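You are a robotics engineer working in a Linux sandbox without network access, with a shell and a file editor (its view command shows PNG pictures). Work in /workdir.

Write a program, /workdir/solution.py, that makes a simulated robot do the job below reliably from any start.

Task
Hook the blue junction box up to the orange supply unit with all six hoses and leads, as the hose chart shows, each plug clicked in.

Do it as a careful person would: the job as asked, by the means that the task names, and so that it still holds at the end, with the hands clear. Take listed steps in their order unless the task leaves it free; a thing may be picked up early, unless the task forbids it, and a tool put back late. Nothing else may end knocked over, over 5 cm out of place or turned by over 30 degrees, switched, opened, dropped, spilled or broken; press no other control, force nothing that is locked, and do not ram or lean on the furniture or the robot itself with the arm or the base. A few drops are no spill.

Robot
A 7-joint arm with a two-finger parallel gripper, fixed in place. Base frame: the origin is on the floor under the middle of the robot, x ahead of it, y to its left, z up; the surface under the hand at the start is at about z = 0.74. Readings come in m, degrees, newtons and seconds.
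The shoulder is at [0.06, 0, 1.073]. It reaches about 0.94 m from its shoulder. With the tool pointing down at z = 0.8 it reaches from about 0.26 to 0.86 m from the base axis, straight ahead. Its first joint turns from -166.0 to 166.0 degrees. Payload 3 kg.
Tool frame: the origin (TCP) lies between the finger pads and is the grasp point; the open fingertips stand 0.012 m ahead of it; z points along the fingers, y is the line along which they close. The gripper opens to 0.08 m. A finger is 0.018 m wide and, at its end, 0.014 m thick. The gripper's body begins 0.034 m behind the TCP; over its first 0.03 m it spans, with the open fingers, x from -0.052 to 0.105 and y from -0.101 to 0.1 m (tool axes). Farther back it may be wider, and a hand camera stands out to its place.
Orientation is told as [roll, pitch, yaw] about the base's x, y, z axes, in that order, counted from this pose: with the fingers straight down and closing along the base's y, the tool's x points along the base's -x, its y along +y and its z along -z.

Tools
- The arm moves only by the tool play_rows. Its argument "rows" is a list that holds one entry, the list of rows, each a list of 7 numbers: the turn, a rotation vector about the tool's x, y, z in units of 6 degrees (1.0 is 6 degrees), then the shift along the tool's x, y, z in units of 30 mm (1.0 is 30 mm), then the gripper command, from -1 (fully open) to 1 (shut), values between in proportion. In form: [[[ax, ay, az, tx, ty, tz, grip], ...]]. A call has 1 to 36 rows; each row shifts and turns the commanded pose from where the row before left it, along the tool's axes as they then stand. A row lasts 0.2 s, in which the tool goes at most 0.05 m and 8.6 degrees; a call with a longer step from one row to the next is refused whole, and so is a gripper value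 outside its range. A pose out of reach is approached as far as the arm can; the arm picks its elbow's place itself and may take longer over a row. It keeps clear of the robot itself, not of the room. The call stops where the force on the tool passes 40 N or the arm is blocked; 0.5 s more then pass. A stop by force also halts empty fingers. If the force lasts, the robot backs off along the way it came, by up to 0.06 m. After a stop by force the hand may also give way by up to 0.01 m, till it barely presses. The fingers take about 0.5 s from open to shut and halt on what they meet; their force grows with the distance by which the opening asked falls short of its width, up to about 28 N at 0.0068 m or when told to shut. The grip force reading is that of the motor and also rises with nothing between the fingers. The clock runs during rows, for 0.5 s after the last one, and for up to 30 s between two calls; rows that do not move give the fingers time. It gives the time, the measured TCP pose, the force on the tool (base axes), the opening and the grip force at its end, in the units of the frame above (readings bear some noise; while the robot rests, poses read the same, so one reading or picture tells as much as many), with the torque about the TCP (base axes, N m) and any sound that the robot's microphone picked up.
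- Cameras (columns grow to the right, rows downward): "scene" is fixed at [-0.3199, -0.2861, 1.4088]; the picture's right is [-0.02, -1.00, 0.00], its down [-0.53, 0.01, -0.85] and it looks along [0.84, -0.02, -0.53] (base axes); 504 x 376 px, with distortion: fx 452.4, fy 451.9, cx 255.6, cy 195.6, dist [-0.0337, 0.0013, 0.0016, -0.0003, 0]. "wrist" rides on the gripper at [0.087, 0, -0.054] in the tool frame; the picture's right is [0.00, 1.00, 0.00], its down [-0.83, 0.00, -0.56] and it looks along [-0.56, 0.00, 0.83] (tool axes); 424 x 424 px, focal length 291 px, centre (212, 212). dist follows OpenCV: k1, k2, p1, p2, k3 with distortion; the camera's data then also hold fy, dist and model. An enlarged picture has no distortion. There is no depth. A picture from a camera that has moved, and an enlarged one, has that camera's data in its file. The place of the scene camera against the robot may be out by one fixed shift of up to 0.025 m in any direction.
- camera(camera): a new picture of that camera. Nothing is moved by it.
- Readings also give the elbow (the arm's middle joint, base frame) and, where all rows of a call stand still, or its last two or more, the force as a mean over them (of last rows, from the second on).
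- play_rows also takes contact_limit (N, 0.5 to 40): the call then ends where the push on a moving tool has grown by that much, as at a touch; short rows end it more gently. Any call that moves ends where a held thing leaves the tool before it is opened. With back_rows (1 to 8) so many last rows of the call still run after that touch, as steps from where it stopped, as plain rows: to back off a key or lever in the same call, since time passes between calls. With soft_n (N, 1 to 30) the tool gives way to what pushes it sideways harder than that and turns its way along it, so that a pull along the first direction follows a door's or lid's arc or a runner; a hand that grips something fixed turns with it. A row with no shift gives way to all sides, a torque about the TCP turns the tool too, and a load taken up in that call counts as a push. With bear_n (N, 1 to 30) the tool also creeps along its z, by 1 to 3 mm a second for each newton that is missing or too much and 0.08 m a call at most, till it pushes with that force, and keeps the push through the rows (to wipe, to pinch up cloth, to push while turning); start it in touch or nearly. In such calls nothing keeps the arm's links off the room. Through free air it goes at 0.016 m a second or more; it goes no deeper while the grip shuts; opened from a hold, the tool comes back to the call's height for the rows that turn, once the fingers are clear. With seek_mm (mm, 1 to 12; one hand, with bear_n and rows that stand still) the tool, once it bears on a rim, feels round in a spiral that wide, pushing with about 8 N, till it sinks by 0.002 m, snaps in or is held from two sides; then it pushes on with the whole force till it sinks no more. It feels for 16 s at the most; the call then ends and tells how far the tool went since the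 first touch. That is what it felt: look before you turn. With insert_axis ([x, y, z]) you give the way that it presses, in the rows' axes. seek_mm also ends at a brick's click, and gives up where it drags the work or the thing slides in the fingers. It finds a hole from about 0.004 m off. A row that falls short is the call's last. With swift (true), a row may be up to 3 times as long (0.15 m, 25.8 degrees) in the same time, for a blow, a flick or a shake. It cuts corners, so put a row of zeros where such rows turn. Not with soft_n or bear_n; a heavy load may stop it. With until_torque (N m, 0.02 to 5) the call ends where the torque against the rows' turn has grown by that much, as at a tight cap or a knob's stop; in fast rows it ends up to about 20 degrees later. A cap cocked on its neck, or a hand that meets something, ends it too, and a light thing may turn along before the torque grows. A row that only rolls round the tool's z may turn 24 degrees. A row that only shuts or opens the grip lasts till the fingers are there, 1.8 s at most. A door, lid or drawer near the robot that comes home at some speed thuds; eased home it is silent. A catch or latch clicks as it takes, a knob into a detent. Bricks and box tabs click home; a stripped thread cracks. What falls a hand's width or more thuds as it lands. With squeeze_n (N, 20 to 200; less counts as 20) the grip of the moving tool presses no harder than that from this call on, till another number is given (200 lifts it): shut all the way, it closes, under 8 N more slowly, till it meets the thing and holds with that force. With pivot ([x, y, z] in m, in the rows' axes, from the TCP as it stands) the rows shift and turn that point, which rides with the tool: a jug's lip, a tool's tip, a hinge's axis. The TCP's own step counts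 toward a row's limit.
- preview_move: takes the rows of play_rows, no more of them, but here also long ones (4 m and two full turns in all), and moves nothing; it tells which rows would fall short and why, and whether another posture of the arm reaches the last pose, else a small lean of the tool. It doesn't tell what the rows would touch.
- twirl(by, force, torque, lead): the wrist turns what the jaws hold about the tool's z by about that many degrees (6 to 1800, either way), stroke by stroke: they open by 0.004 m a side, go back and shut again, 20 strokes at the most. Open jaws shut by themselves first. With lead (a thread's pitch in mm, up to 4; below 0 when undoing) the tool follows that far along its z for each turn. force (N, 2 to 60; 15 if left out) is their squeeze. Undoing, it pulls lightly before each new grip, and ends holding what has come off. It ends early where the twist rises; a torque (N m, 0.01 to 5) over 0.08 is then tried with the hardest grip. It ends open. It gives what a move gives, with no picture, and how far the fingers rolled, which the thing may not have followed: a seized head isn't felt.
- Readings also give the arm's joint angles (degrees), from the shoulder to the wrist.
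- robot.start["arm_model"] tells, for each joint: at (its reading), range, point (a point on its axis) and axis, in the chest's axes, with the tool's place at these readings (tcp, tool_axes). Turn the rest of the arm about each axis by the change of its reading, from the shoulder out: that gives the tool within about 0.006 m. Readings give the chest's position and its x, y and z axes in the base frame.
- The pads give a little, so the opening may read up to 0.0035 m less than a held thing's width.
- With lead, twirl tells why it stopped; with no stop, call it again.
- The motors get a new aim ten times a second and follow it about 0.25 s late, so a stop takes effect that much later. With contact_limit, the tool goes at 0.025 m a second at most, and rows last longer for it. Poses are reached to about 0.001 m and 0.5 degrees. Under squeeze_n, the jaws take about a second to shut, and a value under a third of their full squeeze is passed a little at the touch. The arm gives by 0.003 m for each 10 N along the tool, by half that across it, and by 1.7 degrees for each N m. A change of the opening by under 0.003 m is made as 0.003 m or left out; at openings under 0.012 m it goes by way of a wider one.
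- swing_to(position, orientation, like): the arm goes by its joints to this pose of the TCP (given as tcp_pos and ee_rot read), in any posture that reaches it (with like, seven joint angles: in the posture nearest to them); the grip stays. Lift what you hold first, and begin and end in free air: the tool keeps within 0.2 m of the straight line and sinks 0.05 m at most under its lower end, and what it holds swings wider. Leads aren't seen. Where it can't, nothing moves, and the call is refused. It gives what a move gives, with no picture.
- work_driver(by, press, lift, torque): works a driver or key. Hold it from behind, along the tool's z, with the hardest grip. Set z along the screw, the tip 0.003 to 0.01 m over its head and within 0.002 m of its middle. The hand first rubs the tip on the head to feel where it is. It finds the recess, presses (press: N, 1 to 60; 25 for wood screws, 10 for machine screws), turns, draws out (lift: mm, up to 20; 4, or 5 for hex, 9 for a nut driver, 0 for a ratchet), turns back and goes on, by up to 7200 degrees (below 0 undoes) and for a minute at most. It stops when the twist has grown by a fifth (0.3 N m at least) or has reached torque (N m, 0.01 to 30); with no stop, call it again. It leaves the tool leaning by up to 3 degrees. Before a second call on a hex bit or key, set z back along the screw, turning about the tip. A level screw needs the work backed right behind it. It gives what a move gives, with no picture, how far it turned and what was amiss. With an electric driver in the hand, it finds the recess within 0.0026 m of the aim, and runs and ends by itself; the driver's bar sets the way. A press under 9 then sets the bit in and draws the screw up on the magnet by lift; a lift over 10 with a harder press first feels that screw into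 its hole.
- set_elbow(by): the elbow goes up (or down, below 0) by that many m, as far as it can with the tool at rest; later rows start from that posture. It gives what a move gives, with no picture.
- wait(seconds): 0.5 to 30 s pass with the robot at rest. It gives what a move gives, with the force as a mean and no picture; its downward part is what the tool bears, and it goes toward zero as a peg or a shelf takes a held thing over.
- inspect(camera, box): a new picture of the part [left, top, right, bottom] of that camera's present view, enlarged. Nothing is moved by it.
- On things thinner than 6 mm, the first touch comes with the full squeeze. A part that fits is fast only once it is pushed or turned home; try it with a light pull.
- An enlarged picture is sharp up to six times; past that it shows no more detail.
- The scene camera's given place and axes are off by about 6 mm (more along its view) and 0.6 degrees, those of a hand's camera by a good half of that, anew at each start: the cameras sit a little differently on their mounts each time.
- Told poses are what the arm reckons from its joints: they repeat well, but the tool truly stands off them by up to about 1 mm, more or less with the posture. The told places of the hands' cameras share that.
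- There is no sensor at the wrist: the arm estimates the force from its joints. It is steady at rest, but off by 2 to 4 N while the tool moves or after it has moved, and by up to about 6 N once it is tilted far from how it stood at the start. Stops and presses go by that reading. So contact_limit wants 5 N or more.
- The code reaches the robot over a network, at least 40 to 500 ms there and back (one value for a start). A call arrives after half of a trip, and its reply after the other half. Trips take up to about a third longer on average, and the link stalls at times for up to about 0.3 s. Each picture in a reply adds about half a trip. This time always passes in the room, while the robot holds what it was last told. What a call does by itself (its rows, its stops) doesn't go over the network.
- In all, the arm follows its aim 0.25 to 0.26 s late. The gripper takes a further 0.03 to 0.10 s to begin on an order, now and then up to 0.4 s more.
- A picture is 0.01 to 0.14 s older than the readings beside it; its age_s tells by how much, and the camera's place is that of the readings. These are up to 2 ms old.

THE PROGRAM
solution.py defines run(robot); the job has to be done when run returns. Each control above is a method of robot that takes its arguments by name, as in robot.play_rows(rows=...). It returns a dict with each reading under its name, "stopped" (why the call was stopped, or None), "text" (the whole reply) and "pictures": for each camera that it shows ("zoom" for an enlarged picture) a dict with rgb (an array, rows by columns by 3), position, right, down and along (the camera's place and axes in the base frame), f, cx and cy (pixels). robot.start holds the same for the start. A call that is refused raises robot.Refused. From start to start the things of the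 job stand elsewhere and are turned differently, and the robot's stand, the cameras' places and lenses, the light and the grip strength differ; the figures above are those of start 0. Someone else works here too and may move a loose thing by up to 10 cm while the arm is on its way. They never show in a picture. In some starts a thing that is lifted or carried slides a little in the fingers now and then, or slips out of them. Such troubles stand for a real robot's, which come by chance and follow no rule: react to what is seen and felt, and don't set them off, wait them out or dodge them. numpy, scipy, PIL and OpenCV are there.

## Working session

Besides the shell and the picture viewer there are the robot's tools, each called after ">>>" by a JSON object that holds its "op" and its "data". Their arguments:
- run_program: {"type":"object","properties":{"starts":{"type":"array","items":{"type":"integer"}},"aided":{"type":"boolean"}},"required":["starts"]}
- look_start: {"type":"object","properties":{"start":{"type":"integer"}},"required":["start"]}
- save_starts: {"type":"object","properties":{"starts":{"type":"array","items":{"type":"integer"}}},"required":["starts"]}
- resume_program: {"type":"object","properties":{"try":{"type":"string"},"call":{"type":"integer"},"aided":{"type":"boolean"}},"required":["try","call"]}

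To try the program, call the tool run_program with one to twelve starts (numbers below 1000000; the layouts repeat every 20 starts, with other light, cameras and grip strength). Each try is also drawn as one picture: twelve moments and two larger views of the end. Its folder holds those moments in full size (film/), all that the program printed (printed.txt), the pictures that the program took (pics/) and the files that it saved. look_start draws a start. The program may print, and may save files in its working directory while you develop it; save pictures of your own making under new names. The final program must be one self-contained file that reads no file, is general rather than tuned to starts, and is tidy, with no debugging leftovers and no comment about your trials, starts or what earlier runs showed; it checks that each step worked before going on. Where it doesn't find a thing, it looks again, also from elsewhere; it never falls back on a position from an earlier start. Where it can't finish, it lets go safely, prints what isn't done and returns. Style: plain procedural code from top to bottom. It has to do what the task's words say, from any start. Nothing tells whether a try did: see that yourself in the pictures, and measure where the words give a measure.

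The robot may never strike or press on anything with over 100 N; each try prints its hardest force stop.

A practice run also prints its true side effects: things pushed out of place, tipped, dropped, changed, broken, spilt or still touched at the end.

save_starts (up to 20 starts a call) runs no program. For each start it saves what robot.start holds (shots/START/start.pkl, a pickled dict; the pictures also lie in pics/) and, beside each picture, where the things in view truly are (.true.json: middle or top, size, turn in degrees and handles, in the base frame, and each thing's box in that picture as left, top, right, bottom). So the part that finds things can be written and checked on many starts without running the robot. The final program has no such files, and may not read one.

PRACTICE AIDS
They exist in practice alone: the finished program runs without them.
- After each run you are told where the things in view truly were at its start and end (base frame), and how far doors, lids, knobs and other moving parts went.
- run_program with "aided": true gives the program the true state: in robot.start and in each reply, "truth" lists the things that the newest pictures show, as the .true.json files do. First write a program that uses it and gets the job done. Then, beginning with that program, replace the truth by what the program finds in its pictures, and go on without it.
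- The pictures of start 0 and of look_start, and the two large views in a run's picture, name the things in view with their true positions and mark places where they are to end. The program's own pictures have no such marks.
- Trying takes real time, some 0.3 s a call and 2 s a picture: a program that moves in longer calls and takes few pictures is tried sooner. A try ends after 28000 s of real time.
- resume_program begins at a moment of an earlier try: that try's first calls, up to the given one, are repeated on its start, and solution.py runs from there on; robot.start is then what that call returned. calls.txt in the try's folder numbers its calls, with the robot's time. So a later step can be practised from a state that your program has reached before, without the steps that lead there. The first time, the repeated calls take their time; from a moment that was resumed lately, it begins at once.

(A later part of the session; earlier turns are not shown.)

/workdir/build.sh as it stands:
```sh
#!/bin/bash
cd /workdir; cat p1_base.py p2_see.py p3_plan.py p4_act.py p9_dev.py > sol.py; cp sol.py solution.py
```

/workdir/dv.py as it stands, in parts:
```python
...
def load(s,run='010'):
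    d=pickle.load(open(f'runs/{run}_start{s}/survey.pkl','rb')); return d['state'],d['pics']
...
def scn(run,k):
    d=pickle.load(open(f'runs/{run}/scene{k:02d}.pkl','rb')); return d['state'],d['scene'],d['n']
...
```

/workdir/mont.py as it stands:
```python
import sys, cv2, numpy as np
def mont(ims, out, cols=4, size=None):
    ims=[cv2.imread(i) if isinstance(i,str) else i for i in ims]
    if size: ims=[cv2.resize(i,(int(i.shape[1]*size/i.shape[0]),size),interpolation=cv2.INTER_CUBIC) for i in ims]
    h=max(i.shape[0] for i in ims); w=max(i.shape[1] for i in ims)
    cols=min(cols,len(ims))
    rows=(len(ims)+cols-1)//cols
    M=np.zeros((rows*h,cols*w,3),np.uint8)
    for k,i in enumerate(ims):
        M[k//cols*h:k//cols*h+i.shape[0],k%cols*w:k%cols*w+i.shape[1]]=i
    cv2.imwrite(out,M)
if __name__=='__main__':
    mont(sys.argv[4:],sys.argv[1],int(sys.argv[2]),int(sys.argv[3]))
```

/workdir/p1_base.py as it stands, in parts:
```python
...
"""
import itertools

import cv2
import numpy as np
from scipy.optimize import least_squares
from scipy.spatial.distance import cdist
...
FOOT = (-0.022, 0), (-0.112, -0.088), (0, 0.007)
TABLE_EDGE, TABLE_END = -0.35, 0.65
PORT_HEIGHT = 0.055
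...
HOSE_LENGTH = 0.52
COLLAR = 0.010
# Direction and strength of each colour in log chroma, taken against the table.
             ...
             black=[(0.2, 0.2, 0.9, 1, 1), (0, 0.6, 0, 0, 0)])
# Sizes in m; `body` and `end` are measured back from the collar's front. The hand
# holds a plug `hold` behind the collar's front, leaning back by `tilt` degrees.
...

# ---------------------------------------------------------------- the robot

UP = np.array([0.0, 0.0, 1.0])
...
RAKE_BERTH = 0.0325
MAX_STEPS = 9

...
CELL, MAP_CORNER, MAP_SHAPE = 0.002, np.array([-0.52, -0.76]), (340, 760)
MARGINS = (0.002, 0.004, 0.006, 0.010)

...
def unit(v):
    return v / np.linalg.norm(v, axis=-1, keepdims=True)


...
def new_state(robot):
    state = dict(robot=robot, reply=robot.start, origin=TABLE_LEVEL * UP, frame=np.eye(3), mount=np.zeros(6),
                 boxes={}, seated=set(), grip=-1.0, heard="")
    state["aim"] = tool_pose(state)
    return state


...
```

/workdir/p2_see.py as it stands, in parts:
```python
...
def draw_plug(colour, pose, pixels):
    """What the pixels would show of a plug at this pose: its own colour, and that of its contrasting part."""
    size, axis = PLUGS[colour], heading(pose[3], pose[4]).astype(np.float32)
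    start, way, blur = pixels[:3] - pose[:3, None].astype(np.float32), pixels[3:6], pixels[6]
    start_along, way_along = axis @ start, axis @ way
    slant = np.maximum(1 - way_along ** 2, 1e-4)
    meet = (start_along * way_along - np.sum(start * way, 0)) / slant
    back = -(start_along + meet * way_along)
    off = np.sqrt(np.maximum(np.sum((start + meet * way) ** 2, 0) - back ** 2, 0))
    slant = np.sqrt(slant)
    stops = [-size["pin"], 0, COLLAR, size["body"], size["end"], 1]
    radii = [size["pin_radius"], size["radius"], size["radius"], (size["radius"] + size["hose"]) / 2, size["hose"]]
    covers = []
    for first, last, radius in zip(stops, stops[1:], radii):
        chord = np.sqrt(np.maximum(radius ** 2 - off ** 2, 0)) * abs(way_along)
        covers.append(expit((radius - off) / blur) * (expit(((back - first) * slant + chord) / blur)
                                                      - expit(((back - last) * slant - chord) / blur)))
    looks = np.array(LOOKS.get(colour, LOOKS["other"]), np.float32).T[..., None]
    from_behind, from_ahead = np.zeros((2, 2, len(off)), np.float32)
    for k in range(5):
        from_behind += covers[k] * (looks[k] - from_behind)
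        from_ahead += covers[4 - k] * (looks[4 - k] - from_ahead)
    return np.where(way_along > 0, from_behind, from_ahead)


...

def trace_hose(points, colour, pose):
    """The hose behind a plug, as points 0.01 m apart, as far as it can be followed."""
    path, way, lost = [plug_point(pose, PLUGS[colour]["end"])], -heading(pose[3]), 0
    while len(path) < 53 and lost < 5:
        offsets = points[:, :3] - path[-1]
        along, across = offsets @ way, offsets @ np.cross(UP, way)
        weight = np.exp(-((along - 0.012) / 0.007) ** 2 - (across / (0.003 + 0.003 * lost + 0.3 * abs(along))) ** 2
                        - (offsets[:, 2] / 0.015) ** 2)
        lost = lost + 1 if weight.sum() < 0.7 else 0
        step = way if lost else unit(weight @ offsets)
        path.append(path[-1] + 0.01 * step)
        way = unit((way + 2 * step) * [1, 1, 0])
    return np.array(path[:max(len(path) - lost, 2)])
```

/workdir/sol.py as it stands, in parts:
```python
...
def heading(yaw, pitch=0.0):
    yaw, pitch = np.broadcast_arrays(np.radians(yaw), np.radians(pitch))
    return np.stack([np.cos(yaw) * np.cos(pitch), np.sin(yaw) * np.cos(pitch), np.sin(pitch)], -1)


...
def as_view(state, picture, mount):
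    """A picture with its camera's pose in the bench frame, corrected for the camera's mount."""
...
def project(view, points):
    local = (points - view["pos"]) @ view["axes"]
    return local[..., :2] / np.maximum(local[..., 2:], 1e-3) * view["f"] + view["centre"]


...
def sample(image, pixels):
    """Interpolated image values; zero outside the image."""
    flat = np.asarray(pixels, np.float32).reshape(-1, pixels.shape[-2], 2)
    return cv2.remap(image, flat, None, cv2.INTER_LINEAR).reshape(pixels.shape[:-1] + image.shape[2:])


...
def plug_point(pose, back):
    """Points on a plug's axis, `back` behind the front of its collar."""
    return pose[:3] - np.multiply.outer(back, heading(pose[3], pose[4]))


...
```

View /workdir/v/m.png

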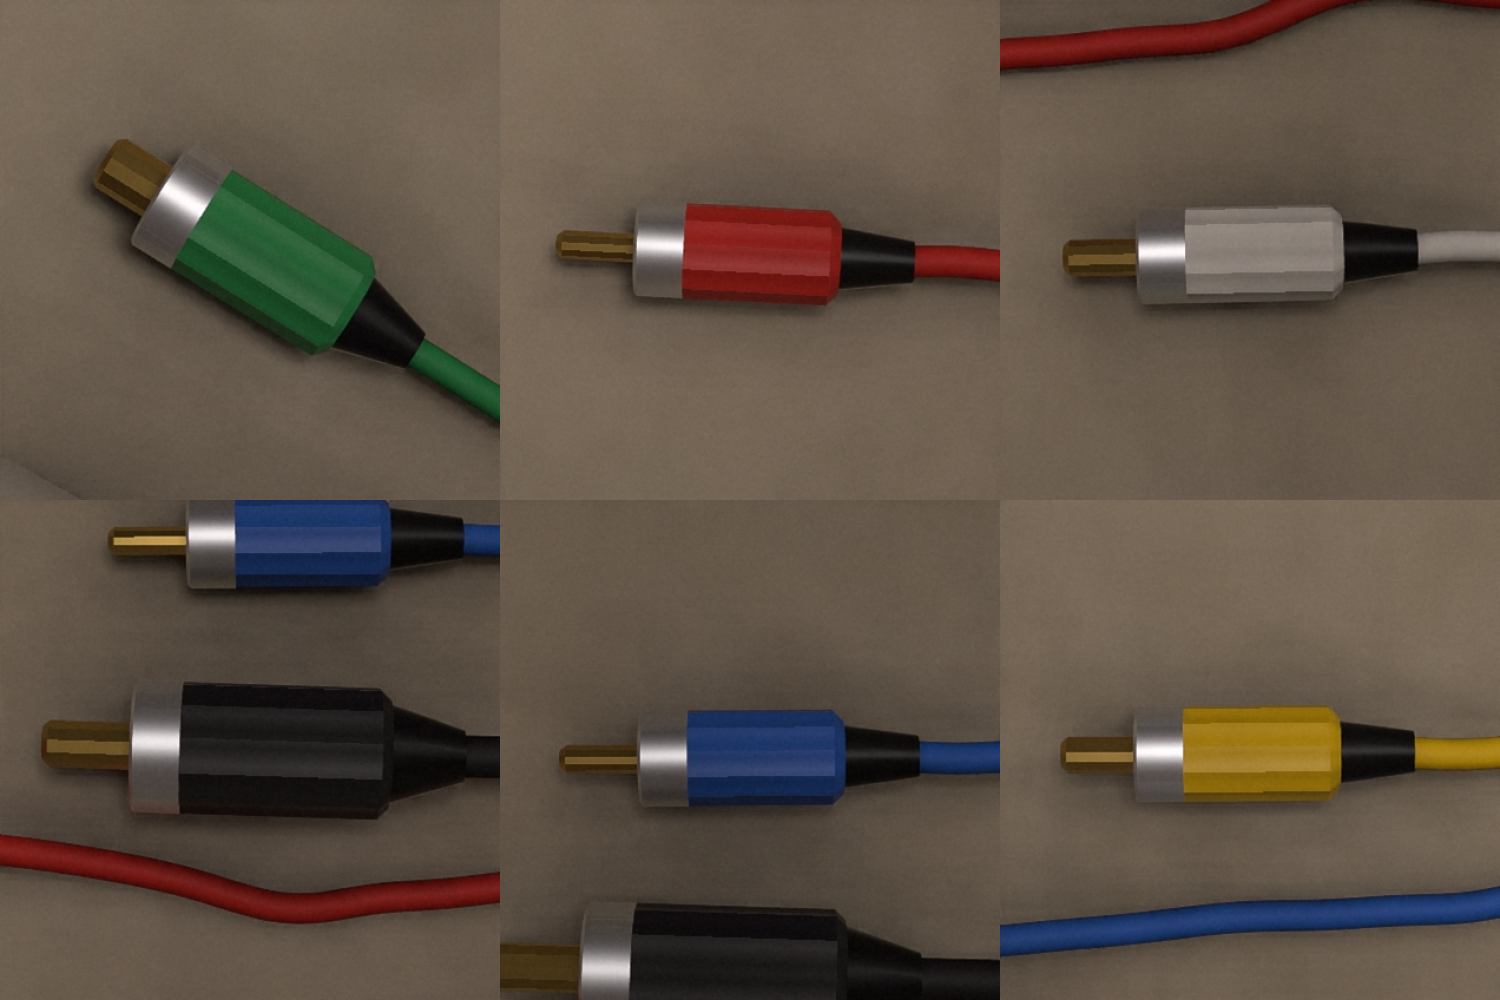

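```bash
cd /workdir && cat > z2.py <<'E'
from dv import *
st,sc,n=scn('013_start12',1)
Z=pickle.load(open('runs/013_start12/zooms.pkl','rb'))
ims=[]
for plug,r in Z:
    v=as_view(st,r['pictures']['zoom'],st['mount']); pose=plug['pose']
    s=np.arange(-0.022,0.075,0.0001); t=np.arange(-0.016,0.016,0.0001)
    P=plug_point(pose,s)[None]+t[:,None,None]*heading(pose[3]+90)
    im=sample(v['rgb'],project(v,P))[:,:,::-1].copy()
    im=(255*(im/255.)**0.7).astype(np.uint8)
    for k in range(-20,75,5):
        x=int((k+22)*10); cv2.line(im,(x,0),(x,12 if k%10 else 25),(255,255,0),1)
    for k in range(-15,16,5):
        y=int((k+16)*10); cv2.line(im,(0,y),(12,y),(255,255,0),1)
    ims.append(im); print(plug['colour'],v['pos'],pose)
cv2.imwrite('v/m.png',np.vstack([np.hstack(ims[0:2]),np.hstack(ims[2:4]),np.hstack(ims[4:6])]))
E
python3 z2.py
```

```text
green [-0.0552 -0.349   0.3351] [ -0.0587  -0.3731   0.0105 266.2409   0.    ]
red [-0.1903 -0.4071  0.334 ] [ -0.193   -0.4312   0.0085 267.0589   0.    ]
white [-0.1377 -0.2248  0.3331] [ -0.1385  -0.2486   0.0085 272.0947   0.    ]
black [-0.204  -0.2975  0.3374] [ -0.2058  -0.3215   0.0125 268.709    0.    ]
blue [-0.2442 -0.2886  0.3329] [ -0.2466  -0.3118   0.0085 269.1718   0.    ]
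yellow [-0.2794 -0.1918  0.3337] [ -0.2812  -0.2155   0.0085 269.4795   0.    ]
```

View /workdir/v/m.png

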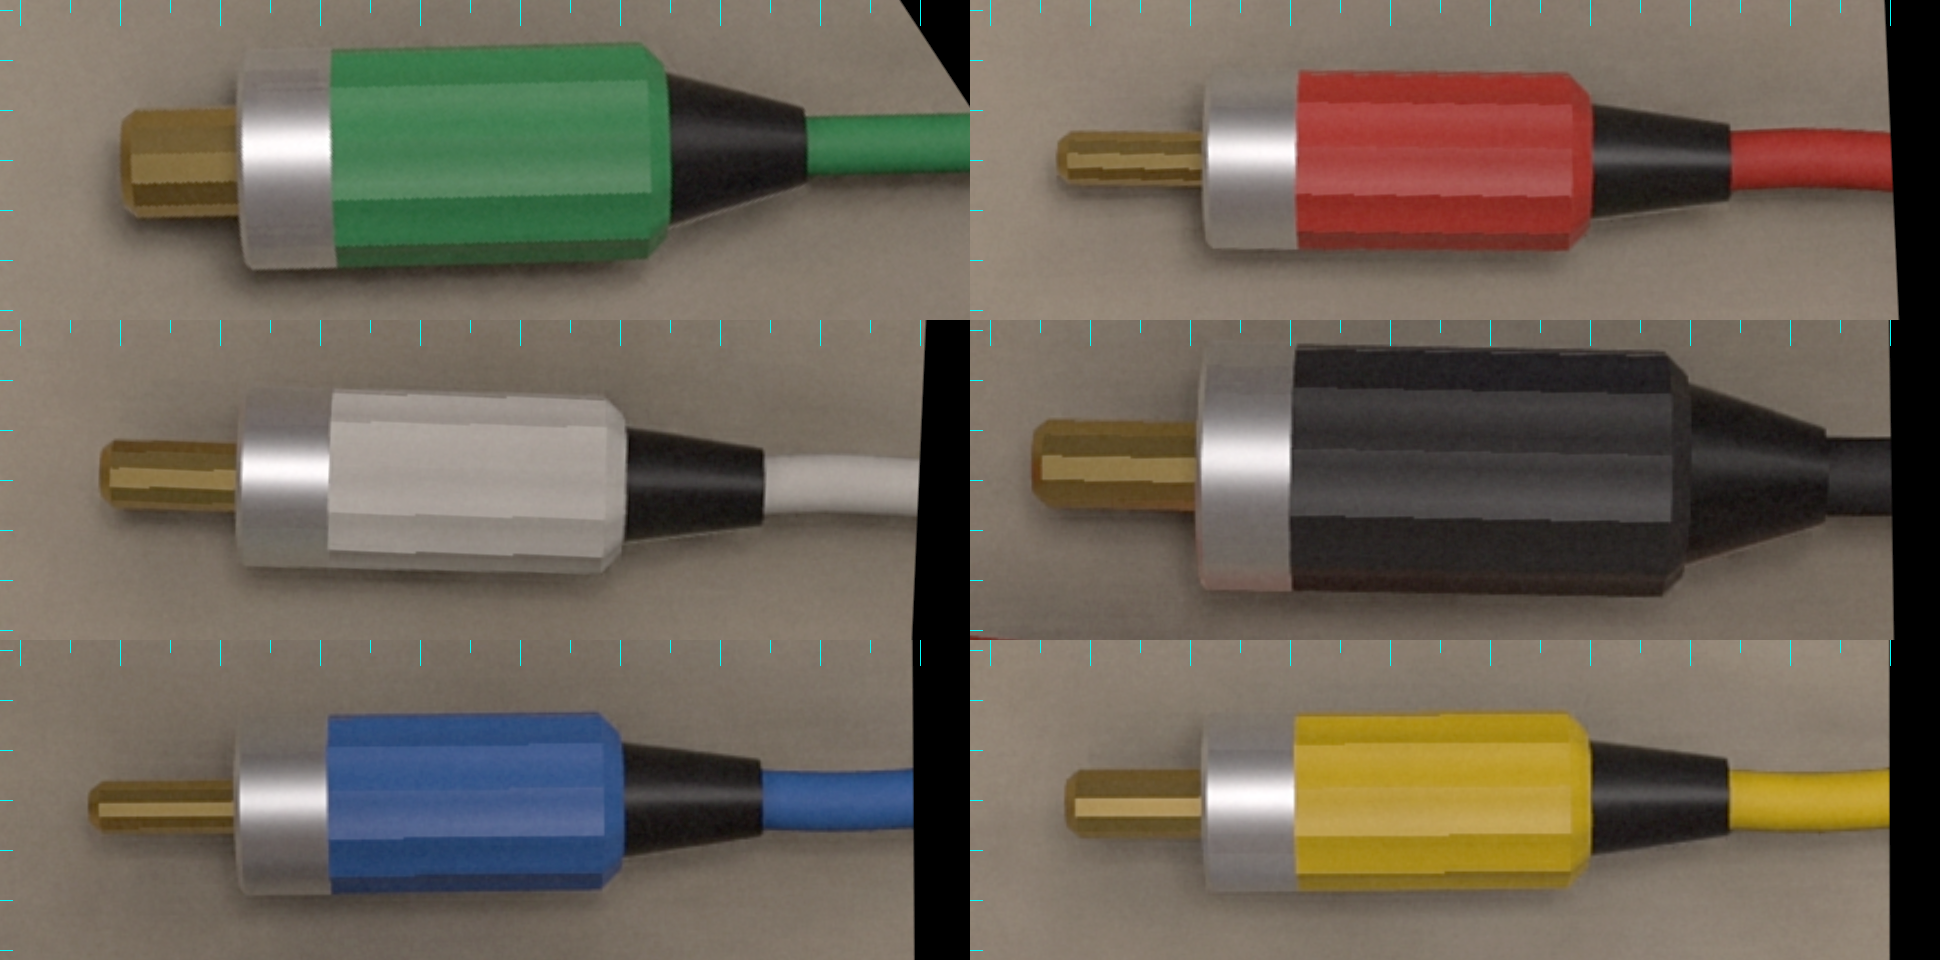

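```bash
cd /workdir && mkdir -p old && cp p[1-4]_*.py p9_dev.py old/ && python3 - <<'E'
import re
s=open('p1_base.py').read()
a=s.index('# Sizes in m;'); b=s.index('# ---------------------------------------------------------------- the robot')
s=s[:a]+'''# Sizes in m; `body` and `end` are measured back from the collar's front. The hand holds a
# plug `hold` behind the collar's front and `rise` over its axis, leaning back by `tilt` degrees.
SLIM = dict(radius=0.009, body=0.039, sleeve=0.0056, end=0.053, hose=0.003, disc=0.017, hold=0.035, rise=0.007, tilt=23)
AIR, WATER = dict(SLIM, pin=0.014, pin_radius=0.0035), dict(SLIM, pin=0.015, pin_radius=0.0026)
PLUGS = dict(white=AIR, yellow=AIR, blue=WATER, red=WATER,
             green=dict(pin=0.012, pin_radius=0.0055, radius=0.011, body=0.043, sleeve=0.0077, end=0.057,
                        hose=0.003, disc=0.019, hold=0.0385, rise=0.005, tilt=20),
             black=dict(pin=0.017, pin_radius=0.0045, radius=0.0125, body=0.049, sleeve=0.009, end=0.063,
                        hose=0.004, disc=0.0205, hold=0.0435, rise=0.003, tilt=15))

'''+s[b:]
s=s.replace('COLLAR = 0.010','COLLAR = 0.0092').replace('TABLE_EDGE, TABLE_END = -0.35, 0.65','TABLE_EDGE, TABLE_END = -0.343, 0.65')
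s=s.replace('import itertools\n','import itertools\nfrom collections import Counter\n').replace('import least_squares','import least_squares, minimize')
s=s.replace('MARGINS = (0.002, 0.004, 0.006, 0.010)','MARGINS = (0.0, 0.002, 0.004, 0.008)').replace('MAX_STEPS = 9','MAX_STEPS = 32')
s=s.replace('boxes={}, seated=set(), grip=-1.0, heard="")','boxes={}, grip=-1.0, heard="", seated=set(), balked=set(), tries=Counter(), dice=np.random.default_rng(0))')
open('p1_base.py','w').write(s)

s=open('p2_see.py').read()
s=s.replace('(size["radius"] + size["hose"]) / 2, size["hose"]]','(size["sleeve"] + size["hose"]) / 2 + 0.0005, size["hose"]]')
a=s.index('def trace_hose')
s=s[:a]+'''def plug_edges(colour, pose, eye):
    """Points on the edges that a plug shows from `eye`, and the direction across each edge."""
    size, axis = PLUGS[colour], heading(pose[3], pose[4])
    side = unit(np.cross(axis, eye - plug_point(pose, 0.025)))
    neck = size["hose"] + 0.0007
    flanks = np.concatenate([np.linspace((0.002 - size["pin"], size["pin_radius"]), (-0.003, size["pin_radius"]), 6),
                             np.linspace((COLLAR, size["radius"]), (size["body"] - 0.003, size["radius"]), 12),
                             np.linspace((size["body"], size["sleeve"]), (size["end"], neck), 8)[2:]])
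    points = [plug_point(pose, flanks[:, 0]) + sign * flanks[:, 1:] * side for sign in (-1, 1)]
    for back, radius, count in ((COLLAR, size["radius"], 10), (size["body"], size["sleeve"], 6), (size["end"], neck, 4)):
        angles = np.linspace(-0.9, 0.9, count)[:, None]
        points.append(plug_point(pose, back) + radius * (np.cos(angles) * np.cross(side, axis) + np.sin(angles) * side))
    return np.concatenate(points), np.repeat([side, axis], [2 * len(flanks), 20], 0)


def sharpened(view, pose, blur):
    """A view whose picture is evened out in contrast and smoothed by `blur` m at the plug."""
    scale = view["f"][0] / np.linalg.norm(pose[:3] - view["pos"])
    return dict(view, rgb=cv2.GaussianBlur(np.sqrt(view["rgb"].astype(np.float32) + 4), (0, 0), blur * scale), blur=blur)


def edge_match(views, colour, pose):
    """From 0 to 1: how much of a plug's outline at this pose lies on edges in the sharpened views."""
    shares = []
    for view in views:
        points, across = plug_edges(colour, pose, view["pos"])
        one, other = sample(view["rgb"], project(view, points + np.multiply.outer([-view["blur"], view["blur"]], across)))
        step = np.linalg.norm(one - other, axis=1) * (one[:, 0] * other[:, 0] > 0)
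        shares.append(np.mean(step / (step + 1.5)))
    return np.mean(shares)


def refine_plug(views, colour, pose):
    """Fits a plug's pose to the edges in enlarged views, from coarse to fine."""
    def posed(x):
        return np.append(x[:3] + 0.025 * heading(x[3], x[4]), x[3:])

    x = np.append(plug_point(pose, 0.025), pose[3:])
    for blur in (0.0012, 0.0006, 0.0003):
        sharp = [sharpened(view, pose, blur) for view in views]
        steps = np.array([1, 1, 1.5, 2000, 3000]) * blur
        x = x + steps * minimize(lambda change: -edge_match(sharp, colour, posed(x + steps * change)), np.zeros(5), method="Nelder-Mead",
                                 options=dict(initial_simplex=np.vstack([np.zeros(5), 1.5 * np.eye(5)]), xatol=0.15, fatol=1)).x
    return posed(x), edge_match(sharp, colour, posed(x))


def trace_hose(points, colour, pose):
    """A plug's axis and the hose behind it, as points 0.01 m apart, as far as it can be followed."""
    path, way, lost = list(plug_point(pose, np.arange(0, PLUGS[colour]["end"], 0.01))), -heading(pose[3]), 0
    while len(path) < 58 and lost < 6:
        offsets = points[:, :3] - path[-1]
        along, across = offsets @ way, offsets @ np.cross(UP, way)
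        weight = np.exp(-((along - 0.012) / 0.007) ** 2 - (across / (0.003 + 0.003 * lost + 0.3 * abs(along))) ** 2
                        - (offsets[:, 2] / 0.015) ** 2)
        lost = lost + 1 if weight.sum() < 0.7 else 0
        step = way if lost else unit(weight @ offsets)
        path.append(path[-1] + 0.01 * step)
        way = unit((way + 2 * step) * [1, 1, 0])
    return np.array(path[:len(path) - lost])
'''
open('p2_see.py','w').write(s)
E
./build.sh; cat > z3.py <<'E'
from dv import *
st,sc,n=scn('013_start12',1)
Z=pickle.load(open('runs/013_start12/zooms.pkl','rb'))
rng=np.random.default_rng(0)
for plug,r in Z:
    v=as_view(st,r['pictures']['zoom'],st['mount']); pose=plug['pose']; c=plug['colour']
    for k in range(3):
        t=time.time(); p0=pose+(k>0)*rng.normal(size=5)*[.0015,.0015,0,3,0]
        q,m=refine_plug([v],c,p0); print(c,(q-pose)*[1e3,1e3,1e3,1,1],round(m,3),round(time.time()-t,2))
    sh=[sharpened(v,pose,.0003)]
    print('   off',[round(edge_match(sh,c,q+d),2) for d in ([.002,0,0,0,0],[0,.002,0,0,0],[.005,.005,0,0,0],[.02,0,0,0,0])])
E
python3 z3.py; cat e1s.sh e2.py
```

```text
green [ 1.0186  1.1178 17.6361  2.4084 11.7218] 0.539 0.15
green [ 0.8869  1.1311 13.9267  2.2171 10.482 ] 0.545 0.13
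green [ 0.9886  1.1177 16.6688  2.3983 11.359 ] 0.541 0.13
   off [np.float32(0.31), np.float32(0.37), np.float32(0.1), np.float32(0.06)]
red [-0.0465  1.2984 -4.6359 -0.3375  1.1858] 0.632 0.1
red [-0.0466  1.3096 -4.8582 -0.3545  0.9244] 0.631 0.12
red [-0.0391  1.2654 -4.3498 -0.35    1.5712] 0.632 0.13
   off [np.float32(0.41), np.float32(0.42), np.float32(0.15), np.float32(0.09)]
white [-0.4114  1.7558 -7.5941 -1.1857 -0.7323] 0.638 0.17
white [-0.4097  1.6446 -5.8869 -1.1803  0.52  ] 0.637 0.1
white [-0.4034  1.6581 -6.1226 -1.161   0.1941] 0.638 0.11
   off [np.float32(0.38), np.float32(0.42), np.float32(0.15), np.float32(0.09)]
black [-1.4052  0.8154 -4.2    -0.8445  1.1387] 0.607 0.12
black [-1.4147  0.8213 -3.9967 -0.8718  1.3457] 0.608 0.11
black [-1.4194  0.82   -3.9754 -0.852   1.2805] 0.608 0.11
   off [np.float32(0.3), np.float32(0.42), np.float32(0.17), np.float32(0.19)]
blue [ 0.5375  1.2325 -0.7926  0.8448  4.1151] 0.613 0.09
blue [ 0.5324  1.2454 -1.0824  0.8354  3.9028] 0.613 0.1
blue [ 0.5268  1.2854 -1.7476  0.8282  3.3344] 0.614 0.1
   off [np.float32(0.39), np.float32(0.42), np.float32(0.14), np.float32(0.15)]
yellow [ 0.2648  1.272  -6.8407  0.65    0.0446] 0.648 0.1
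yellow [ 0.2674  1.2725 -6.9439  0.6355 -0.1078] 0.648 0.11
yellow [ 0.2841  1.2768 -6.8423  0.6683 -0.0437] 0.648 0.1
   off [np.float32(0.36), np.float32(0.42), np.float32(0.18), np.float32(0.17)]
for s in 20 2 3 5 27 9 11 12 15 18; do python3 e1.py $s | grep -v time; done > v/e1.txt; python3 - <<'F'
import re,numpy as np
rows={};cnt={}
for l in open('/workdir/v/e1.txt'):
    m=re.match(r'(\d+) (\w+) ([-\d.]+) \[(.*)\] ?(.*)',l)
    s,c,sc,pose,rest=m.groups(); pose=np.array(pose.split(),float)
    cnt.setdefault((s,c),[]).append(float(sc))
    if rest:
        v=[float(x) for x in re.findall(r'-?\d+\.?\d*',rest)]
        rows.setdefault(c,[]).append([float(sc)]+v[:4]+[pose[4] if abs(v[4])<2 else np.nan])
    elif c=='black': rows.setdefault('blk',[]).append([float(sc),0,0,pose[2]*1000,0,pose[4]])
print(len(cnt),{k:v for k,v in cnt.items() if len(v)!=2 or min(v)<0.78})
np.set_printoptions(precision=2,suppress=True)
for c,r in rows.items(): print(c,len(r),np.nanmean(r,0),np.nanstd(r,0))
F
import os,sys
from dv import *
import sol
os.chdir('v')
for fn in ('connect','shift_hose','rake'): setattr(sol,fn,lambda *a:True)
ims=[]
for s in map(int,sys.argv[1:]):
    os.chdir('..'); st,pics=load(s); os.chdir('v'); st['seated']=set()
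    t=time.time(); sc=read_table(st,[with_classes(st,p) for p in pics]); SCENE(st,sc); t1=time.time()
    take_step(st,sc); print(s,t1-t,time.time()-t1); ims.append(DEV['im'])
mont(ims,'m.png',2)
```

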